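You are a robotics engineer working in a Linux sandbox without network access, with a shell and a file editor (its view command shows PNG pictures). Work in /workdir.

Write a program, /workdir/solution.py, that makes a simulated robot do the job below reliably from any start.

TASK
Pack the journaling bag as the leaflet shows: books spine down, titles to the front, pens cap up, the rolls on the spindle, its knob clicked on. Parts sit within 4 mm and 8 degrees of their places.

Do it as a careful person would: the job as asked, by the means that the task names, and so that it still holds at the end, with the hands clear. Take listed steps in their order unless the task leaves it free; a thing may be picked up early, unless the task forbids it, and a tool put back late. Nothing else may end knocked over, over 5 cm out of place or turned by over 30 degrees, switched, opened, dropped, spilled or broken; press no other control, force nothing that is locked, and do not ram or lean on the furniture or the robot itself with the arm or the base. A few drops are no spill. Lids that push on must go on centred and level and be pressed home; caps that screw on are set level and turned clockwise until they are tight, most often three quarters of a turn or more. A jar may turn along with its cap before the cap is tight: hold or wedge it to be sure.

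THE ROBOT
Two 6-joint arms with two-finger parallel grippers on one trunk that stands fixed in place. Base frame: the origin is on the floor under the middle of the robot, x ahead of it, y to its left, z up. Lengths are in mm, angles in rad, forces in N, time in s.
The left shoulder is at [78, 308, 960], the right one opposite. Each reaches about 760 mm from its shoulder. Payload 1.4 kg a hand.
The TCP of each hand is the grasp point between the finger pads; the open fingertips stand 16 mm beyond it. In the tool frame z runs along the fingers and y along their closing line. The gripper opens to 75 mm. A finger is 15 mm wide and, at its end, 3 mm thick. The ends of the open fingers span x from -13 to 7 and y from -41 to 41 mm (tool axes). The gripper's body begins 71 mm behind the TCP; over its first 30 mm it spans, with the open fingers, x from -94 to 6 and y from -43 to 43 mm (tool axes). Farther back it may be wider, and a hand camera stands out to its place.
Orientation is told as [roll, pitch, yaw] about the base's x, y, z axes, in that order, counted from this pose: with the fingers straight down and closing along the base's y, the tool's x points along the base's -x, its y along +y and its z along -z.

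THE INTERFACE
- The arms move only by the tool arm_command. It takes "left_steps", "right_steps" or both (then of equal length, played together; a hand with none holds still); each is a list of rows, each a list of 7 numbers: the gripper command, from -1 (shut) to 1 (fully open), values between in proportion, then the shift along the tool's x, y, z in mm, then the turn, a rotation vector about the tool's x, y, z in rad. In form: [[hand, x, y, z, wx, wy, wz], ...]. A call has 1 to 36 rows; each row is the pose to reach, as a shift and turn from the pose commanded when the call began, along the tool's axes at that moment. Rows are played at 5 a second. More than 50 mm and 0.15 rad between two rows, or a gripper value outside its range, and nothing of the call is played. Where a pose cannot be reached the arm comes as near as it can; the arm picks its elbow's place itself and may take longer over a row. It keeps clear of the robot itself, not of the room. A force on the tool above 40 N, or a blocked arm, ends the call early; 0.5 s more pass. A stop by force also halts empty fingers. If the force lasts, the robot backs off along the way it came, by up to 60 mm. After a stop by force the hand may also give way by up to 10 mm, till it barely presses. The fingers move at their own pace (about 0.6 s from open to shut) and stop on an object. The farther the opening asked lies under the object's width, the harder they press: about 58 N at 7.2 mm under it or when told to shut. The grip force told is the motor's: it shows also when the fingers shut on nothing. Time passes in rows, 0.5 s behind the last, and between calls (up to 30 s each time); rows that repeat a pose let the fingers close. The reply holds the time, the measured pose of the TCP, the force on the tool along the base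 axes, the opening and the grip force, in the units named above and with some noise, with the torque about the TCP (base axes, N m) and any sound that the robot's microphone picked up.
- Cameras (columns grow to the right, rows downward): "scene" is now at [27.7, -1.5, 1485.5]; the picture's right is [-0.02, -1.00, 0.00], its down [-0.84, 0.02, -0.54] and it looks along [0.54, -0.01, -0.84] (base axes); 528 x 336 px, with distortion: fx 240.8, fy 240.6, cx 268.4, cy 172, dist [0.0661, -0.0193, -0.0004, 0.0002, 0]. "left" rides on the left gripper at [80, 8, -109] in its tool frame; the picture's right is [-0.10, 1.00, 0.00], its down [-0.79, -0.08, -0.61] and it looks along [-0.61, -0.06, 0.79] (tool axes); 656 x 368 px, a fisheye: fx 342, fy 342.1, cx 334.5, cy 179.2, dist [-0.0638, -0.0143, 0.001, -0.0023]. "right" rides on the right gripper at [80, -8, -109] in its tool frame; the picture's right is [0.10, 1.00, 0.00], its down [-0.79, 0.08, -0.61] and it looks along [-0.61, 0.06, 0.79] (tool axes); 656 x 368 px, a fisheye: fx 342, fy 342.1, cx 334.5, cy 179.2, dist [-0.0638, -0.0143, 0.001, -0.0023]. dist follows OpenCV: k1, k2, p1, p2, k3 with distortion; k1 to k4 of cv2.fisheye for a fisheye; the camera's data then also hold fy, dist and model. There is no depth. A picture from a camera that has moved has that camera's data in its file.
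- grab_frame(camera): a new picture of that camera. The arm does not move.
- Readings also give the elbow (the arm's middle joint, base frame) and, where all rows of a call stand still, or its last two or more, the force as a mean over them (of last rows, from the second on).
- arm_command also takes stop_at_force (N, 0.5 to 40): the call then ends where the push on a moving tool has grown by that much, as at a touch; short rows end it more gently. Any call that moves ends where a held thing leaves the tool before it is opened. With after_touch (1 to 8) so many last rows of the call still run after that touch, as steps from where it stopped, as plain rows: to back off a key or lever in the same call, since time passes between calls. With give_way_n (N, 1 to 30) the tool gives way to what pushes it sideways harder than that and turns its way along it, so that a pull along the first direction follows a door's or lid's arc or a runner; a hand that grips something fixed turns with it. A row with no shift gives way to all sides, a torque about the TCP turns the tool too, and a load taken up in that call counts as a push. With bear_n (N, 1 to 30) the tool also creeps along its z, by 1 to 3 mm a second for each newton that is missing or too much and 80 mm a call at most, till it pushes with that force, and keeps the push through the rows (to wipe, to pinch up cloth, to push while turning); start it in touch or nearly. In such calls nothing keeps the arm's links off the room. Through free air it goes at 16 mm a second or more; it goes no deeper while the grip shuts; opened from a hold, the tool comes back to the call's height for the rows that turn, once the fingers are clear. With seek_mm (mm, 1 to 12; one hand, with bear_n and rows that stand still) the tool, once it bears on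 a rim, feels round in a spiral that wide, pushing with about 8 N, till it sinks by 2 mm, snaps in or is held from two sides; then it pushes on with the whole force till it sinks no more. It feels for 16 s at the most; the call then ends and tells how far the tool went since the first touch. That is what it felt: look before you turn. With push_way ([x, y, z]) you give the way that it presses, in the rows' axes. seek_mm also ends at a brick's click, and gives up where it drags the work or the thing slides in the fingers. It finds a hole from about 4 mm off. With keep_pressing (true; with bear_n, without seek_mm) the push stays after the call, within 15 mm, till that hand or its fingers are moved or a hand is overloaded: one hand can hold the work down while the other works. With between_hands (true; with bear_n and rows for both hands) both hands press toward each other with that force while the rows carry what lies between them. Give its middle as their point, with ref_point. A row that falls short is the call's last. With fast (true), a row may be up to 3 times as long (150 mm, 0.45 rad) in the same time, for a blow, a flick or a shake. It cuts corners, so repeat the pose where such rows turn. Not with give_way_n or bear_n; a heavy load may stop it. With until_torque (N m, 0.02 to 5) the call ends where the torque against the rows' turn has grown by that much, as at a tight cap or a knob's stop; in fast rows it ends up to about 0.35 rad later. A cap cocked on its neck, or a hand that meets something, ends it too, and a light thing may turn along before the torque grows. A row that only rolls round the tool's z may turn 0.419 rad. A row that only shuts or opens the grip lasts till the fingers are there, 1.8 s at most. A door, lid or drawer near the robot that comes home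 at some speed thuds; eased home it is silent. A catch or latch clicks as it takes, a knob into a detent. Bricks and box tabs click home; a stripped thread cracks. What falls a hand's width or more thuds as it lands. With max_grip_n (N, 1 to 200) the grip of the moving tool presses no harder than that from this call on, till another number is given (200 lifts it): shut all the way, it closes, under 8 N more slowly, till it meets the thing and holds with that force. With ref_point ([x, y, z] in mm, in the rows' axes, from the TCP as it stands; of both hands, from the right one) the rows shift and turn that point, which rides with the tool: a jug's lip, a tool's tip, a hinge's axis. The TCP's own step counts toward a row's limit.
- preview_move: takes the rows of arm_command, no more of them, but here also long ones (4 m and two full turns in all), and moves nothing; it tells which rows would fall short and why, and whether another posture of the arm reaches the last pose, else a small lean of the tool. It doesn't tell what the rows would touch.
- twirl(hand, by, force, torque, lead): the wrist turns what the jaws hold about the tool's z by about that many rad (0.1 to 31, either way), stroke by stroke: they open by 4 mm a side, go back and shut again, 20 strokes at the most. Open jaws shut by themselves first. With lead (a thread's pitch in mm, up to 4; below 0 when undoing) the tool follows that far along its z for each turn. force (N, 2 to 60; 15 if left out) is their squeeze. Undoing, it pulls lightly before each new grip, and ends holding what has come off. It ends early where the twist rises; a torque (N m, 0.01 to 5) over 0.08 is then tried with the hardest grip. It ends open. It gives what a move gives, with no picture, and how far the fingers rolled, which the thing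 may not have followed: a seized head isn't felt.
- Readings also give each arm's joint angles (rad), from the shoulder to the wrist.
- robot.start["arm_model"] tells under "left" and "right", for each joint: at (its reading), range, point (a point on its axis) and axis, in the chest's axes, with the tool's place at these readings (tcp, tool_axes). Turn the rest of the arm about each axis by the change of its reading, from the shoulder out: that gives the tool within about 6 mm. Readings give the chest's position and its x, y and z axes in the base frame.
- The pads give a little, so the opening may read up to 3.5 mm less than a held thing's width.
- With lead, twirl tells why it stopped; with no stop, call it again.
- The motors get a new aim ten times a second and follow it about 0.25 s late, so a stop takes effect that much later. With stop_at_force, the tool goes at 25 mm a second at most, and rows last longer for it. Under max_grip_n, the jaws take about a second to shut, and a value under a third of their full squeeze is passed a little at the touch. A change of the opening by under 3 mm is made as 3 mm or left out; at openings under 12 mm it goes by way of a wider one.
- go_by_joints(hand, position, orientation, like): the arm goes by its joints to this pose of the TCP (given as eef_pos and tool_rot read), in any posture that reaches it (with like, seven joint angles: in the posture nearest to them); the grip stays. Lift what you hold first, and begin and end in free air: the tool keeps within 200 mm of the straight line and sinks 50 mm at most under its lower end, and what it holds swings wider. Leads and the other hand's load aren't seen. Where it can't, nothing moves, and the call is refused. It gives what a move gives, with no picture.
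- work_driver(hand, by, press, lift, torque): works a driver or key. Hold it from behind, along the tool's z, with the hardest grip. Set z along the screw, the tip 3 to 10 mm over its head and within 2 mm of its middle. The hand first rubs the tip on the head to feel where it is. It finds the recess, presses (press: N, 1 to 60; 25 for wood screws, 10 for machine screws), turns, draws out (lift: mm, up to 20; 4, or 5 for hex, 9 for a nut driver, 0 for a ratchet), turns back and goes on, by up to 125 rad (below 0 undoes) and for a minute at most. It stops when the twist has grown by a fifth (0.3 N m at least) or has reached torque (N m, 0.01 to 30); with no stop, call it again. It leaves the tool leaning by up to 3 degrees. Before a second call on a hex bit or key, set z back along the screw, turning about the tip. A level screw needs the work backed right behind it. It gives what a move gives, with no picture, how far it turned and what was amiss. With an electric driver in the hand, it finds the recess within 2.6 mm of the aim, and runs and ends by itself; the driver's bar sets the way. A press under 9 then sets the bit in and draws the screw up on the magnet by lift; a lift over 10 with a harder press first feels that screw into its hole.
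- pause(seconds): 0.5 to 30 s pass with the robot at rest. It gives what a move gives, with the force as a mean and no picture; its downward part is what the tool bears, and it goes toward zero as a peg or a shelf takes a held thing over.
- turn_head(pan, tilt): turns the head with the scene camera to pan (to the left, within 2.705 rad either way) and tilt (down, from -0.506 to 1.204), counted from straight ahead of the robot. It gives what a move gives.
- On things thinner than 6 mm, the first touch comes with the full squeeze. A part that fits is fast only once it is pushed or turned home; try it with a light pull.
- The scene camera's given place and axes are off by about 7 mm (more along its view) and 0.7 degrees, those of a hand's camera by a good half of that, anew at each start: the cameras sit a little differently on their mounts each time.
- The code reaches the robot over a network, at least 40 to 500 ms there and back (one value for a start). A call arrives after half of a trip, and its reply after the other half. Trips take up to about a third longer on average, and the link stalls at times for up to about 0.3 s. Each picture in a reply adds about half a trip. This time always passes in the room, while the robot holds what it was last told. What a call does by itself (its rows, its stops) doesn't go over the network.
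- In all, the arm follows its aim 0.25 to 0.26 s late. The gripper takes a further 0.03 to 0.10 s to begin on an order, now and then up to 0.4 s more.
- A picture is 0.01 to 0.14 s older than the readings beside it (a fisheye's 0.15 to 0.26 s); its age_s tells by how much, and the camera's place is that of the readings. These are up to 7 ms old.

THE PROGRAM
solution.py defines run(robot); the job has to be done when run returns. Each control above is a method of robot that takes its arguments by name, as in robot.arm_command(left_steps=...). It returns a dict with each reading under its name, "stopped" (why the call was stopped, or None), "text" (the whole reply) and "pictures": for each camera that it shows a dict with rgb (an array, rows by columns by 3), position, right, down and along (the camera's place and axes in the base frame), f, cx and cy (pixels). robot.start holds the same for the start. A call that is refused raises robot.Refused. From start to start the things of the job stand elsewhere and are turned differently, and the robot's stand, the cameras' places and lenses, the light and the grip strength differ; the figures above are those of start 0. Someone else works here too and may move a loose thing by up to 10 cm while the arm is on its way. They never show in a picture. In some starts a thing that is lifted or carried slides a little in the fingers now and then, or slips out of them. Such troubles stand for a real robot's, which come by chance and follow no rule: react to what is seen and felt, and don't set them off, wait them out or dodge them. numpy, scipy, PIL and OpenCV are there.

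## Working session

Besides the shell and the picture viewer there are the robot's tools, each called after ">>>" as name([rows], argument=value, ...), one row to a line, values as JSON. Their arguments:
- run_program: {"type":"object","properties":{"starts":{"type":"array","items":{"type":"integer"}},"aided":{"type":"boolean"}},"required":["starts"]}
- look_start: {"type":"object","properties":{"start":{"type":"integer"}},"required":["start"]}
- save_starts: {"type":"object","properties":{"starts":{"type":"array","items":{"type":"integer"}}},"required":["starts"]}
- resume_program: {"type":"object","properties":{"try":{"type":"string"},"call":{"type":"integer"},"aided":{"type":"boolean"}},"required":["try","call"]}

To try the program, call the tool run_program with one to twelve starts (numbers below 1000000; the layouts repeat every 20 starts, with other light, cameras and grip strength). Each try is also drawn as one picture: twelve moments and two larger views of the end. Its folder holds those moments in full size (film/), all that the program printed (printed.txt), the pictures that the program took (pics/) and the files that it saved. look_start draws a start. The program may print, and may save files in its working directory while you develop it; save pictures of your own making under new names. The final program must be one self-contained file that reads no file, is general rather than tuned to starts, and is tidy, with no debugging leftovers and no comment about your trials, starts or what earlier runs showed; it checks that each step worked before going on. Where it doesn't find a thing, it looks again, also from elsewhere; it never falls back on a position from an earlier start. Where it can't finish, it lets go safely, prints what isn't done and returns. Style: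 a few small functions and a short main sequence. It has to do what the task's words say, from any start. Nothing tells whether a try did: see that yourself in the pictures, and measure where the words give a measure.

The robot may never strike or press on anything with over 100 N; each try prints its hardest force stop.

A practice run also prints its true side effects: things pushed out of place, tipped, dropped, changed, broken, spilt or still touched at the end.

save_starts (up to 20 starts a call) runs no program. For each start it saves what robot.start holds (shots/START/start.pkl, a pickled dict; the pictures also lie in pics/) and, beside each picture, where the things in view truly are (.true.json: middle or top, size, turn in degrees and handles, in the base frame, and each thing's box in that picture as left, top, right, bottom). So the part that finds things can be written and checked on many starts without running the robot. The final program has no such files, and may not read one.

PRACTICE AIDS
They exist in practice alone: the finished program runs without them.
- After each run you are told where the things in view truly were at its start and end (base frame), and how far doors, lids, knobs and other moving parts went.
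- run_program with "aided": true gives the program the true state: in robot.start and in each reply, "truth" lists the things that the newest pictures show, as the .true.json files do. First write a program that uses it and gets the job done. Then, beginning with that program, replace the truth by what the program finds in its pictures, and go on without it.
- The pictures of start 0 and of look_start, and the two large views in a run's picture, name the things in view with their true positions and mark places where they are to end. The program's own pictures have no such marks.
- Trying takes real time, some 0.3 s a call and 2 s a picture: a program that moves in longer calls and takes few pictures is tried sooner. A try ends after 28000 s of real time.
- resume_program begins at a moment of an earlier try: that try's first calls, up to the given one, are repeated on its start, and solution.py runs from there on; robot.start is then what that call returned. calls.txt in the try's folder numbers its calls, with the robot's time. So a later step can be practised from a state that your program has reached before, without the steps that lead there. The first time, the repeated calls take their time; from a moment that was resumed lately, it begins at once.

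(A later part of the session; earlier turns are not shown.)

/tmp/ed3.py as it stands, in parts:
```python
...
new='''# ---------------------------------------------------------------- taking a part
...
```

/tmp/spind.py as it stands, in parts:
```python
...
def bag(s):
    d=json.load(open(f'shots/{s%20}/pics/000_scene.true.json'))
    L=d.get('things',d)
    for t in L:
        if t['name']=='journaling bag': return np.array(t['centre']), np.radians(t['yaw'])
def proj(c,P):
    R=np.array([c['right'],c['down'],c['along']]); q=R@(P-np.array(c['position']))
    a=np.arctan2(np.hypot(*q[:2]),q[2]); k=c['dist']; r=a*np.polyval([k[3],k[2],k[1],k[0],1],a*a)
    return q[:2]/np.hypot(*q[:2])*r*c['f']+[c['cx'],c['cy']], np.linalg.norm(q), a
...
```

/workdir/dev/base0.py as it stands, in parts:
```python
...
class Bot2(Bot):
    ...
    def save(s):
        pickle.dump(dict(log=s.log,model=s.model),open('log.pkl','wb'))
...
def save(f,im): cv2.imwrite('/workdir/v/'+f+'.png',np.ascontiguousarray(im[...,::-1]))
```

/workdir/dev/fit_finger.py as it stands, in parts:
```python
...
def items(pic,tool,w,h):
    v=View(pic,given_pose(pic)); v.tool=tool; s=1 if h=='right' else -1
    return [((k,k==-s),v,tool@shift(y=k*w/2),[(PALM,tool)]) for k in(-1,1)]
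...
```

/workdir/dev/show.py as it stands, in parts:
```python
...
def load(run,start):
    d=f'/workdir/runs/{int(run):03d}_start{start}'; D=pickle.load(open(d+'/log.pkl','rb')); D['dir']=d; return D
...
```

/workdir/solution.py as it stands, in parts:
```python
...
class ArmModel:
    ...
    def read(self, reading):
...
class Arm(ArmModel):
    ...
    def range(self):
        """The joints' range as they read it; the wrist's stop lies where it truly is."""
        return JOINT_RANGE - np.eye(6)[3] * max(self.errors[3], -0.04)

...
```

View /workdir/v/a.png

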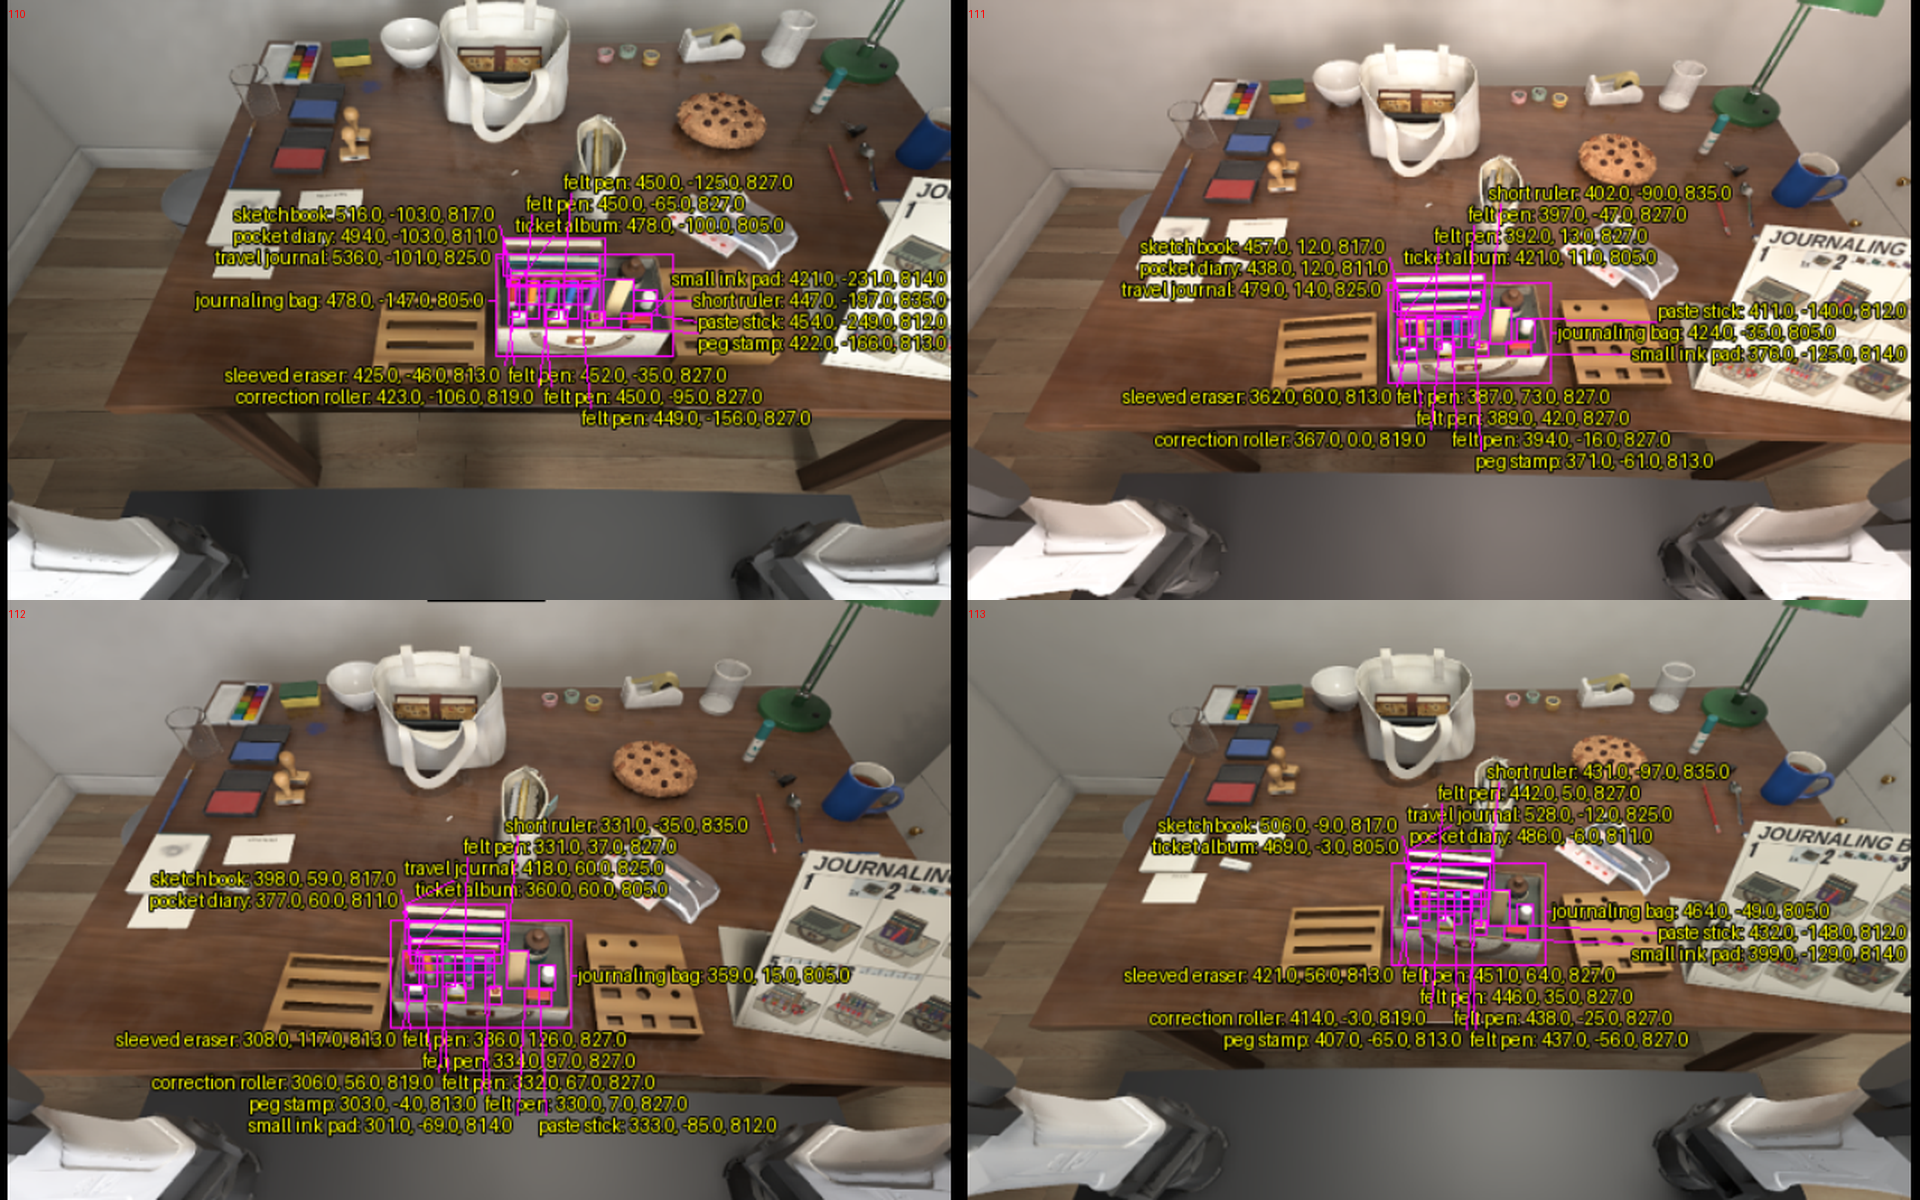

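View /workdir/v/b.png

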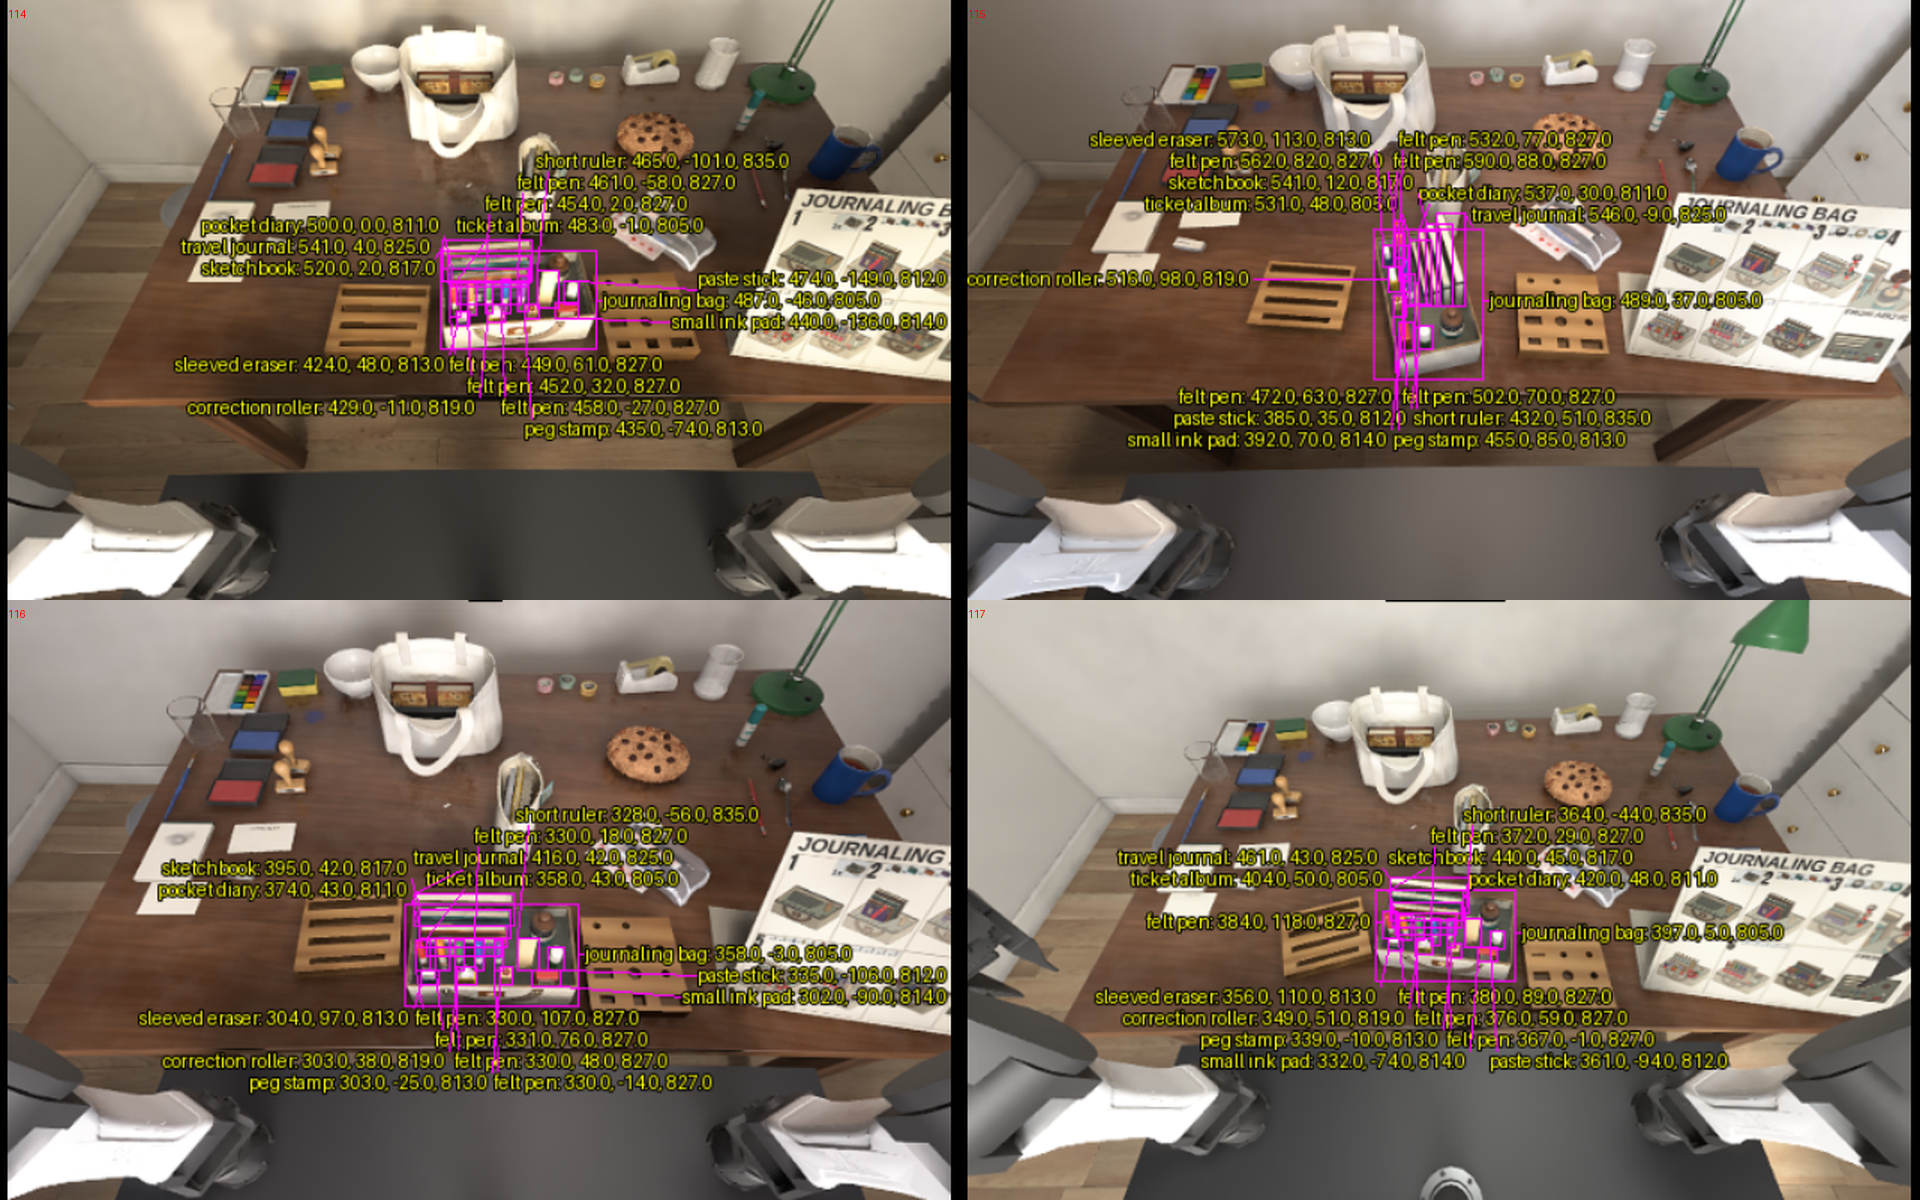

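View /workdir/v/c.png

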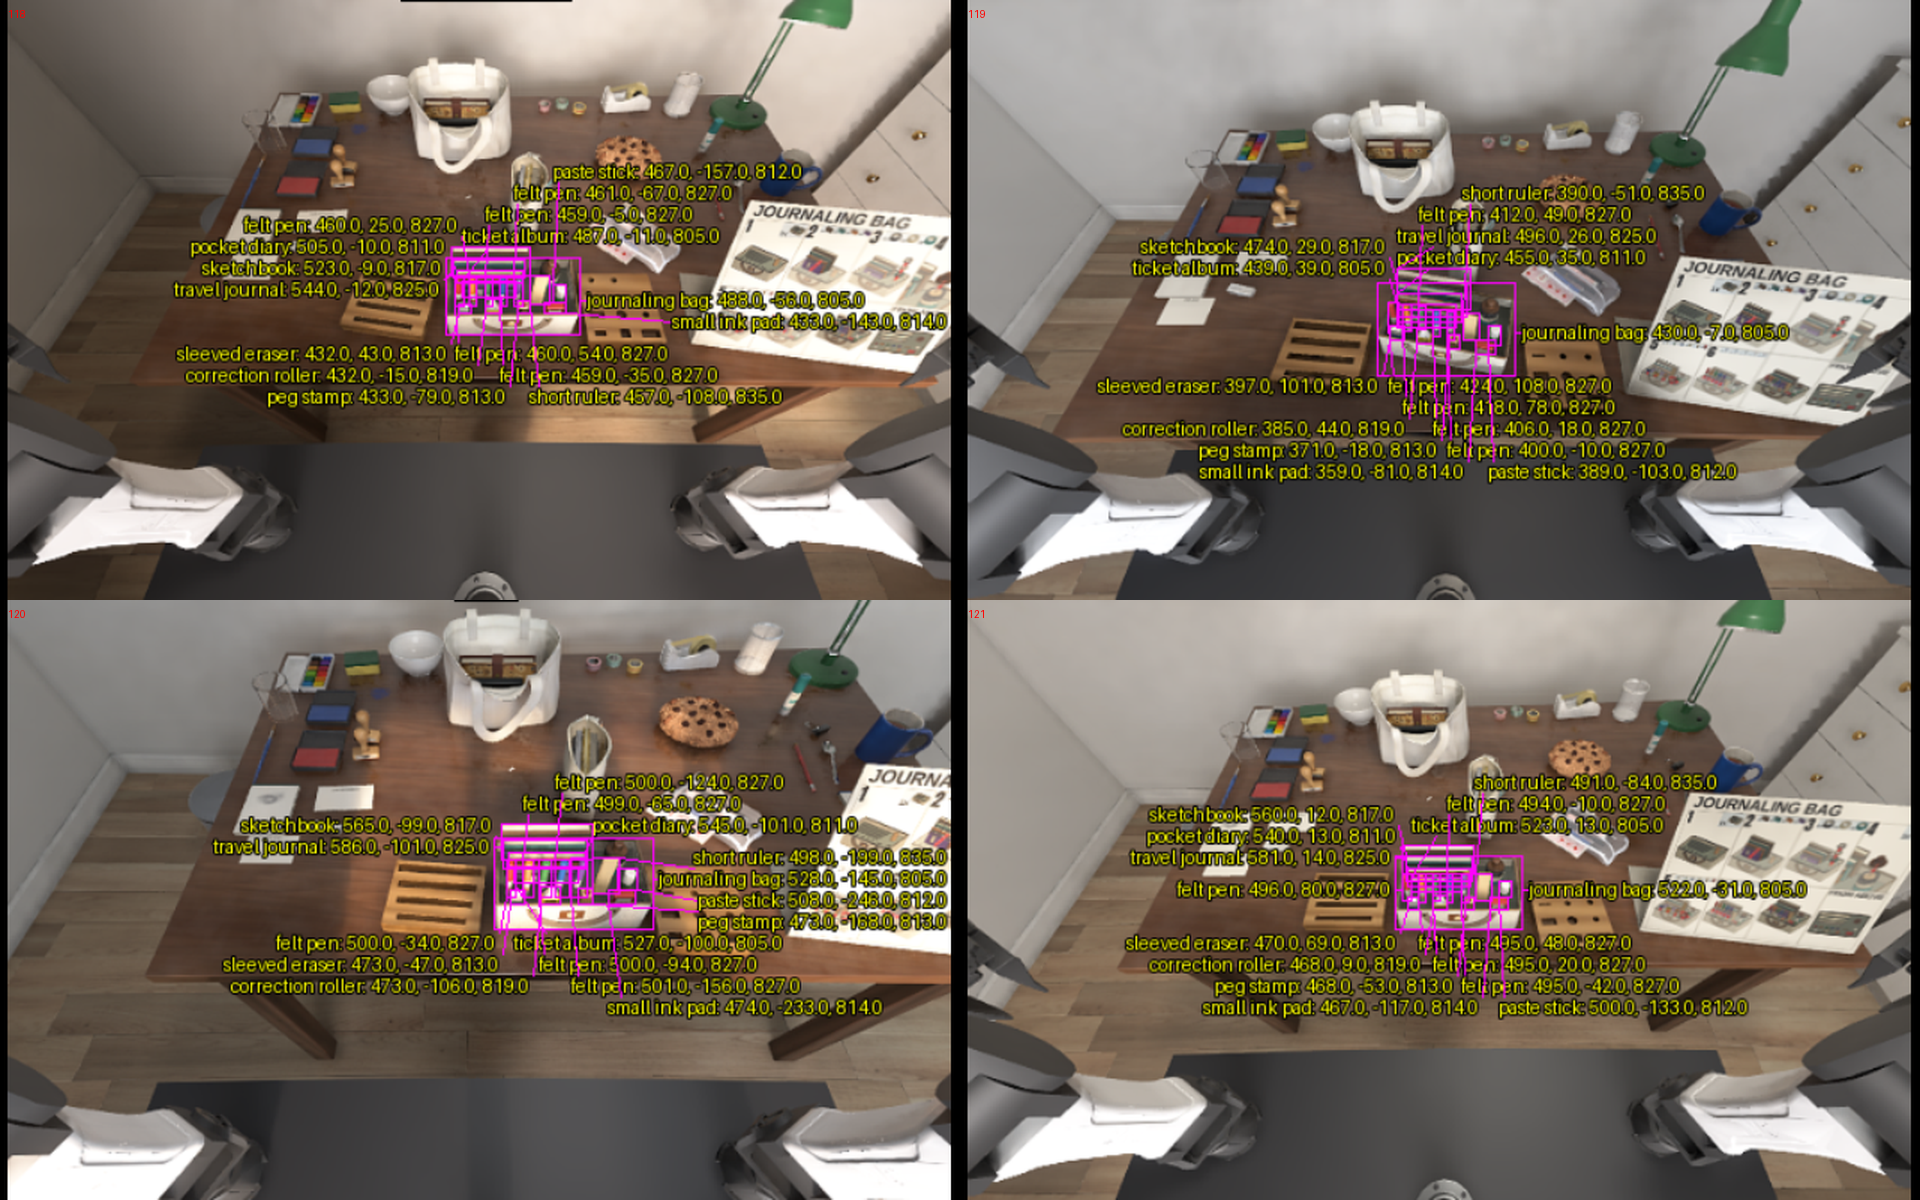

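```bash
cd /workdir; cat > /tmp/meas.py <<'E'
import numpy as np
names='album diary sketch journal p0 p1 p2 p3 p4 ruler paste eraser roller stamp ink'.split()
P=np.array([(-45,-.8),(-45,16.7),(-45,36),(-45,57.3)]+[(-110+30*i,-27.9) for i in range(5)]+[(52,-27.9),(101.8,-20.9),(-99.8,-53.8),(-40,-53.8),(22,-53.8),(85.8,-53.8)])
D={
110:"478 -147|478 -100|494 -103|516 -103|536 -101|452 -35|450 -65|450 -95|450 -125|449 -156|447 -197|454 -249|425 -46|423 -106|422 -166|421 -231",
111:"424 -35|421 11|438 12|457 12|479 14|387 73|389 42|392 13|394 -16|397 -47|402 -90|411 -140|362 60|367 0|371 -61|376 -125",
112:"359 15|360 60|377 60|398 59|418 60|336 126|334 97|332 67|331 37|330 7|331 -35|333 -85|308 117|306 56|303 -4|301 -69",
113:"464 -49|469 -3|486 -6|506 -9|528 -12|451 64|446 35|442 5|438 -25|437 -56|431 -97|432 -148|421 56|414 -3|407 -65|399 -129",
114:"487 -46|483 -1|500 0|520 2|541 4|449 61|452 32|454 2|458 -27|461 -58|465 -101|474 -149|424 48|429 -11|435 -74|440 -136",
115:"489 37|531 48|537 30|541 12|546 -9|590 88|562 82|532 77|502 70|472 63|432 51|385 35|573 113|516 98|455 85|392 70",
116:"358 -3|358 43|374 43|395 42|416 42|330 107|331 76|330 48|330 18|330 -14|328 -56|335 -106|304 97|303 38|303 -25|302 -90",
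117:"397 5|404 50|420 48|440 45|461 43|384 118|380 89|376 59|372 29|367 -1|364 -44|361 -94|356 110|349 51|339 -10|332 -74",
118:"488 -56|487 -11|505 -10|523 -9|544 -12|460 54|460 25|459 -5|459 -35|461 -67|457 -108|467 -157|432 43|432 -15|433 -79|433 -143",
119:"430 -7|439 39|455 35|474 29|496 26|424 108|418 78|412 49|406 18|400 -10|390 -51|389 -103|397 101|385 44|371 -18|359 -81",
120:"528 -145|527 -100|545 -101|565 -99|586 -101|500 -34|499 -65|500 -94|500 -124|501 -156|498 -199|508 -246|473 -47|473 -106|473 -168|474 -233",
121:"522 -31|523 13|540 13|560 12|581 14|496 80|495 48|495 20|494 -10|495 -42|491 -84|500 -133|470 69|468 9|468 -53|467 -117"}
for s,t in D.items():
    A=np.array([list(map(float,p.split())) for p in t.split('|')]); q=A[1:]-A[0]
    a=np.arctan2((P[:,0]*q[:,1]-P[:,1]*q[:,0]).sum(),(P*q).sum())
    R=np.array([[np.cos(a),-np.sin(a)],[np.sin(a),np.cos(a)]]); e=q@R-P; n=np.linalg.norm(e,axis=1)
    print(s,'yaw %.1f'%np.degrees(a),'max %.1f'%n.max(),names[n.argmax()],np.round(e[n.argmax()],1),'mean %.1f'%n.mean())
E
python3 /tmp/meas.py; grep -n -i "title\|label" solution.py | head; sed -n 345,395p solution.py
```

```text
110 yaw -91.2 max 2.5 stamp [-1.8 -1.8] mean 1.8
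111 yaw -85.5 max 2.0 ruler [1.1 1.7] mean 1.1
112 yaw -92.2 max 2.2 journal [-2.2 -0.1] mean 1.2
113 yaw -96.9 max 1.9 p4 [0.2 1.9] mean 1.3
114 yaw -85.0 max 1.6 p3 [-1.5  0.7] mean 1.0
115 yaw -166.9 max 1.6 album [ 1.6 -0.4] mean 1.1
116 yaw -90.4 max 2.3 ink [ 1.6 -1.6] mean 1.3
117 yaw -97.6 max 2.0 paste [ 1.1 -1.6] mean 1.2
118 yaw -89.8 max 3.3 ruler [-0.1 -3.3] mean 1.5
119 yaw -101.6 max 2.6 ruler [-0.9 -2.4] mean 1.3
120 yaw -89.7 max 3.0 ruler [ 1.9 -2.4] mean 1.3
121 yaw -90.9 max 2.7 ruler [ 1.5 -2.3] mean 1.2
    return Shape(Solid(drum(37, 0, 3.4), (103, 83, 71)), Solid(drum(15.6, 3.4, 20.5), (115, 89, 72)),
                 Solid(hull(drum(15.6, 20.5, 20.6), drum(13.6, 21.9, 22)), (142, 113, 97)))


@functools.lru_cache(maxsize=8)
def gripper_shape(side, opening):
    """The fingers and the palm in the tool's axes; side is 1 for the right hand."""
    solids = [Solid(box(100, 100, -101, -70, -44), STEEL), Solid(box(86, 59, -70, -63, -37, -side * (opening / 2 - 5.5)), STEEL)]
    for way in (-1, 1):
        cuts = [[(x, way * (y + opening / 2), z) for x in (6, far) for y in faces] for z, far, *faces in FINGER]
        solids += [Solid(hull(lower, upper), STEEL) for lower, upper in zip(cuts, cuts[1:])]
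    return Shape(*solids)


def part_shapes():
    shapes = {name: book_shape(*book[:4]) for name, book in BOOKS.items()}
    shapes.update({name: roll_shape(colour) for name, colour in ROLLS.items()})
    shapes.update({name: pen_shape(colour) for name, (colour, _) in PENS.items()})
    return shapes | {
        'knob': Shape(Solid(drum(37.9, 0, 3.2), (100, 80, 68)), Solid(drum(37.9, 3.2, 3.5), (84, 70, 62)),
                      Solid(hull(drum(17.1, 3.5, 3.6), drum(17.6, 19.6, 19.7), drum(15.6, 20.9, 21)), (92, 74, 64))),
        'paste stick': Shape(Solid(drum(20, 0, 12.4), WHITE), Solid(drum(19.2, 12.4, 60.2), (88, 128, 66)),
                             Solid(hull(drum(19.7, 60.2, 84), drum(18, 84, 85)), WHITE)),
        'eraser': Shape(Solid(box(21.6, 11.6, 0, 42), (58, 78, 130)), Solid(box(20.4, 10.8, 42, 60), WHITE)),
        'correction roller': Shape(Solid(box(29, 15, 0, 51), (185, 145, 40)),
                                   Solid(hull(box(25, 11.5, 51, 52), box(8, 11.5, 71, 72)), WHITE)),
        'peg stamp': Shape(Solid(box(18, 18, 0, 59.5), (175, 135, 95)), Solid(box(18, 18, 59.5, 60), (230, 195, 155)),
                           Solid(drum(12, 60, 60.6), (165, 85, 65))),
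        'ink pad': Shape(Solid(box(35.4, 16.4, 0, 54), (180, 56, 50)), Solid(box(26, 16.8, 23, 46), WHITE)),
        'ruler': Shape(Solid(box(25.6, 3.6, 0, 150), (255, 245, 200)))}


@dataclass
class Place:
    """Where a part goes in a carrier, how deep it goes in there, and in how many turns it looks the same."""
    carrier: str
    pose: np.ndarray
    depth: float
    turns: int


@functools.cache
def places():
    """The parts' places, in the order of the leaflet's steps."""
    alike = dict.fromkeys([*PENS, 'paste stick'], 24) | {'correction roller': 2, 'ink pad': 2, 'peg stamp': 4}
    sunk = [(name, Place('bag', shift(x, y, DECK_Z - depth), depth, alike.get(name, 1))) for name, (x, y, depth, *_) in HOLES.items()]
    stacked = [(name, Place('bag', shift(*SPINDLE, DECK_Z + 15 * i), 45 - 15 * i, 24)) for i, name in enumerate(ROLLS)]
    return dict(sunk[:len(BOOKS)] + stacked + [('knob', Place('bag', shift(*SPINDLE, 101), 10, 24))] + sunk[len(BOOKS):])


@functools.cache
```

```bash
cd /workdir; rm -f v/a.png; python3 - <<'E'
import glob
from PIL import Image, ImageDraw
W,H=328,184
fs=sorted(glob.glob('runs/029_start111/pics/*.png'))[:60]
M=Image.new('RGB',(W*6,H*10))
for i,f in enumerate(fs):
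    im=Image.open(f).convert('RGB').resize((W,H)); ImageDraw.Draw(im).text((5,5),f.split("/")[-1],fill='yellow')
    M.paste(im,(i%6*W,i//6*H))
M.save('v/a.png')
E
```

```text
(no output)
```

View /workdir/v/a.png

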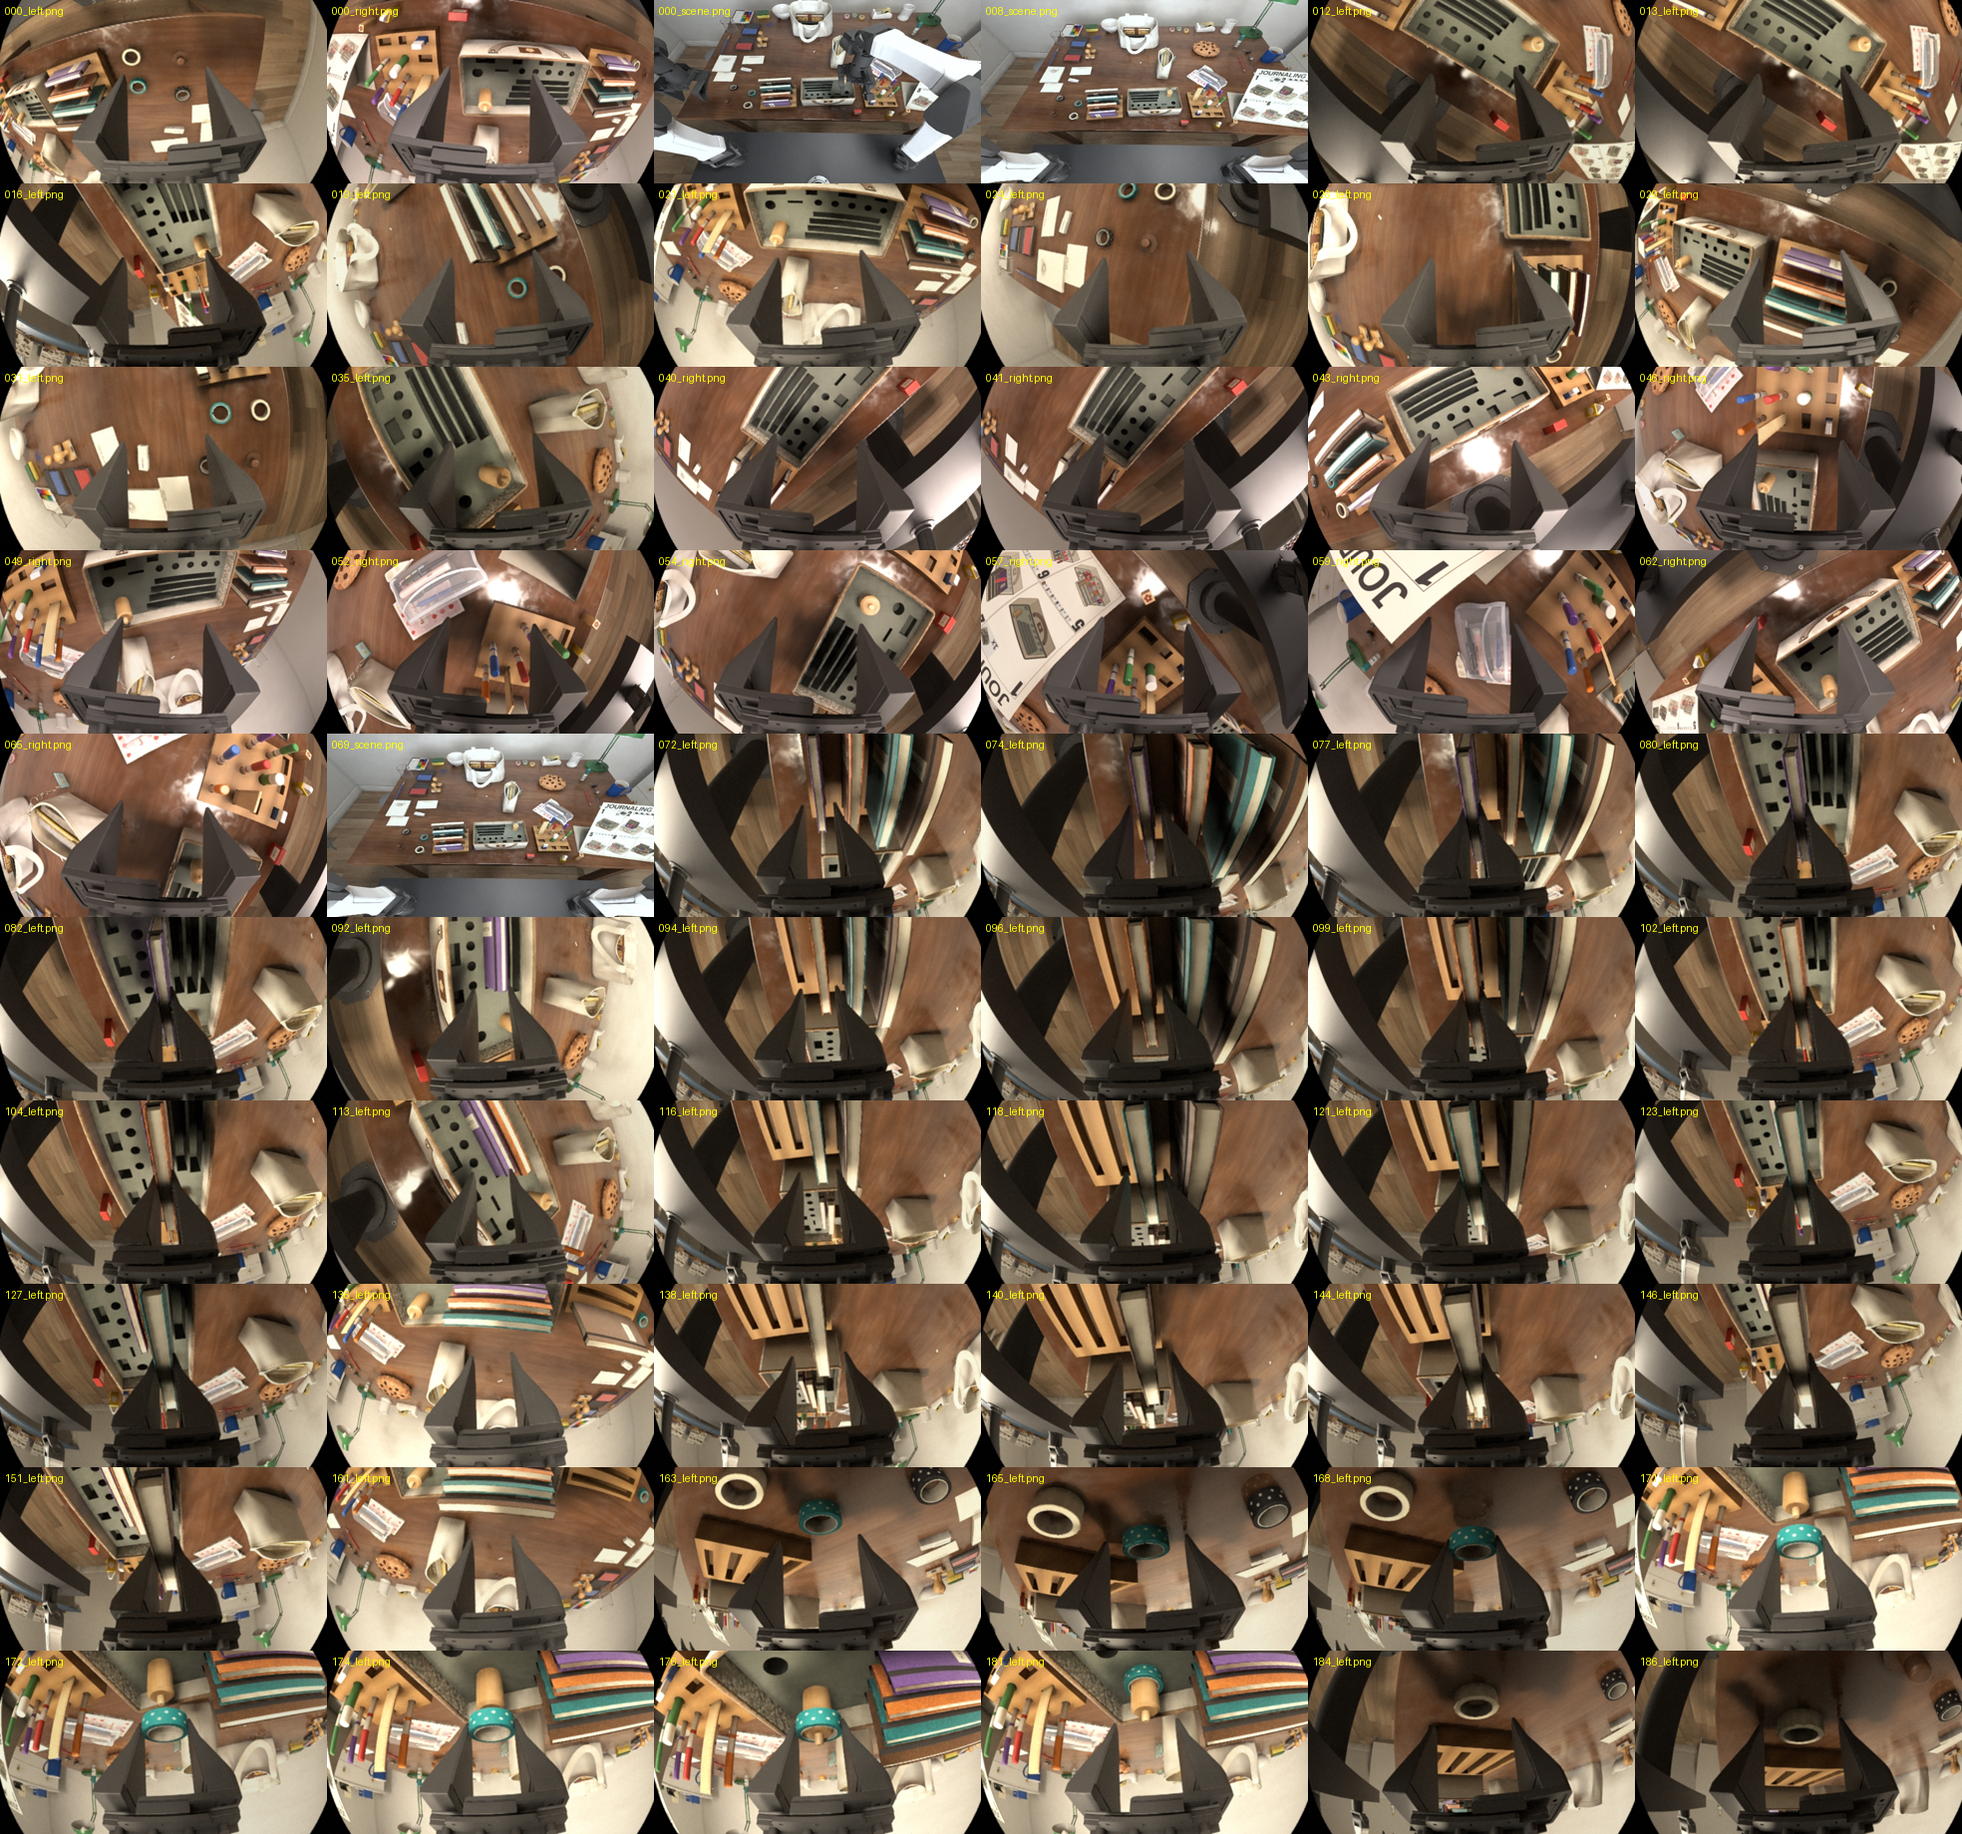

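```bash
cd /workdir; rm -f v/a.png; cat > /tmp/titles.py <<'E'
exec(open('/tmp/spind.py').read().split('N=4')[0])
N=2; SW,SH=480,320
M=Image.new('RGB',(SW*4,SH*6))
for i,s in enumerate(range(110,122)):
    c0,y=bag(s); R=np.array([[np.cos(y),-np.sin(y)],[np.sin(y),np.cos(y)]])
    P=np.r_[c0[:2]+R@[-45,5],845]; back=np.r_[R@[0,1],0]
    cand=[]
    for f in sorted(glob.glob(f'runs/029_start{s}/pics/*.png'))[-82:]:
        c=json.load(open(f[:-3]+'json'))
        if c['model']!='fisheye': continue
        px,d,a=proj(c,P)
        if a>1.1 or not(90<px[0]<566 and 40<px[1]<230) or d>340: continue
        v=(P-np.array(c['position']))/d
        pen=0.25 if 230<px[0]<440 and px[1]>110 else 0
        cand.append((-v@back+pen,f,px,d))
    cand.sort(key=lambda t:t[0])
    for j,(e,f,px,d) in enumerate([cand[0],cand[3]]):
        im=Image.open(f).convert('RGB')
        im=im.crop((int(px[0]-150),int(px[1]-90),int(px[0]+150),int(px[1]+110))).resize((SW,SH),Image.LANCZOS).rotate(180)
        ImageDraw.Draw(im).text((3,3),f'{s} {f.split("/")[-1]}',fill='yellow')
        M.paste(im,((i%2*N+j)*SW,i//2*SH))
M.save('v/a.png')
E
python3 /tmp/titles.py; grep -n "def book_shape" -A16 solution.py
```

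```text
323:def book_shape(length, width, height, colour):
324-    covers = [Solid(box(length, 1, 0, height, 0, side * (width - 1.6) / 2), colour) for side in (-1, 1)]
325-    pages = [Solid(box(length - 4.5, width - 2.6, low, high), CREAM) for low, high in ((2, height - 3.3), (height - 3.3, height - 3))]
326-    return Shape(*covers, *pages, Solid(box(length, width - 2.6, 0, 2), colour),
327-                 Solid(box(length + 0.4, width, height - 16, height - 11), (55, 52, 50)),
328-                 Solid(box(22, 0.3, height * 0.2, height * 0.76, -length * 0.22, 0.3 - width / 2), CREAM))
329-
330-
331-def roll_shape(colour):
332-    core = colour if sum(colour) > 400 else (190, 182, 170)
333-    return Shape(Solid(drum(41.2, 0, 14.7), colour, Solid(drum(33, -0.01, 14.71), core)),
334-                 Solid(drum(33, 0, 14.7), core, Solid(drum(30, -0.01, 14.71), (170, 162, 156))))
335-
336-
337-def pen_shape(colour):
338-    return Shape(Solid(drum(12, 0, 88), WHITE), Solid(drum(12.2, 61, 67), colour),
339-                 Solid(hull(drum(12.7, 88, 133), drum(9.5, 133, 135)), colour))
```

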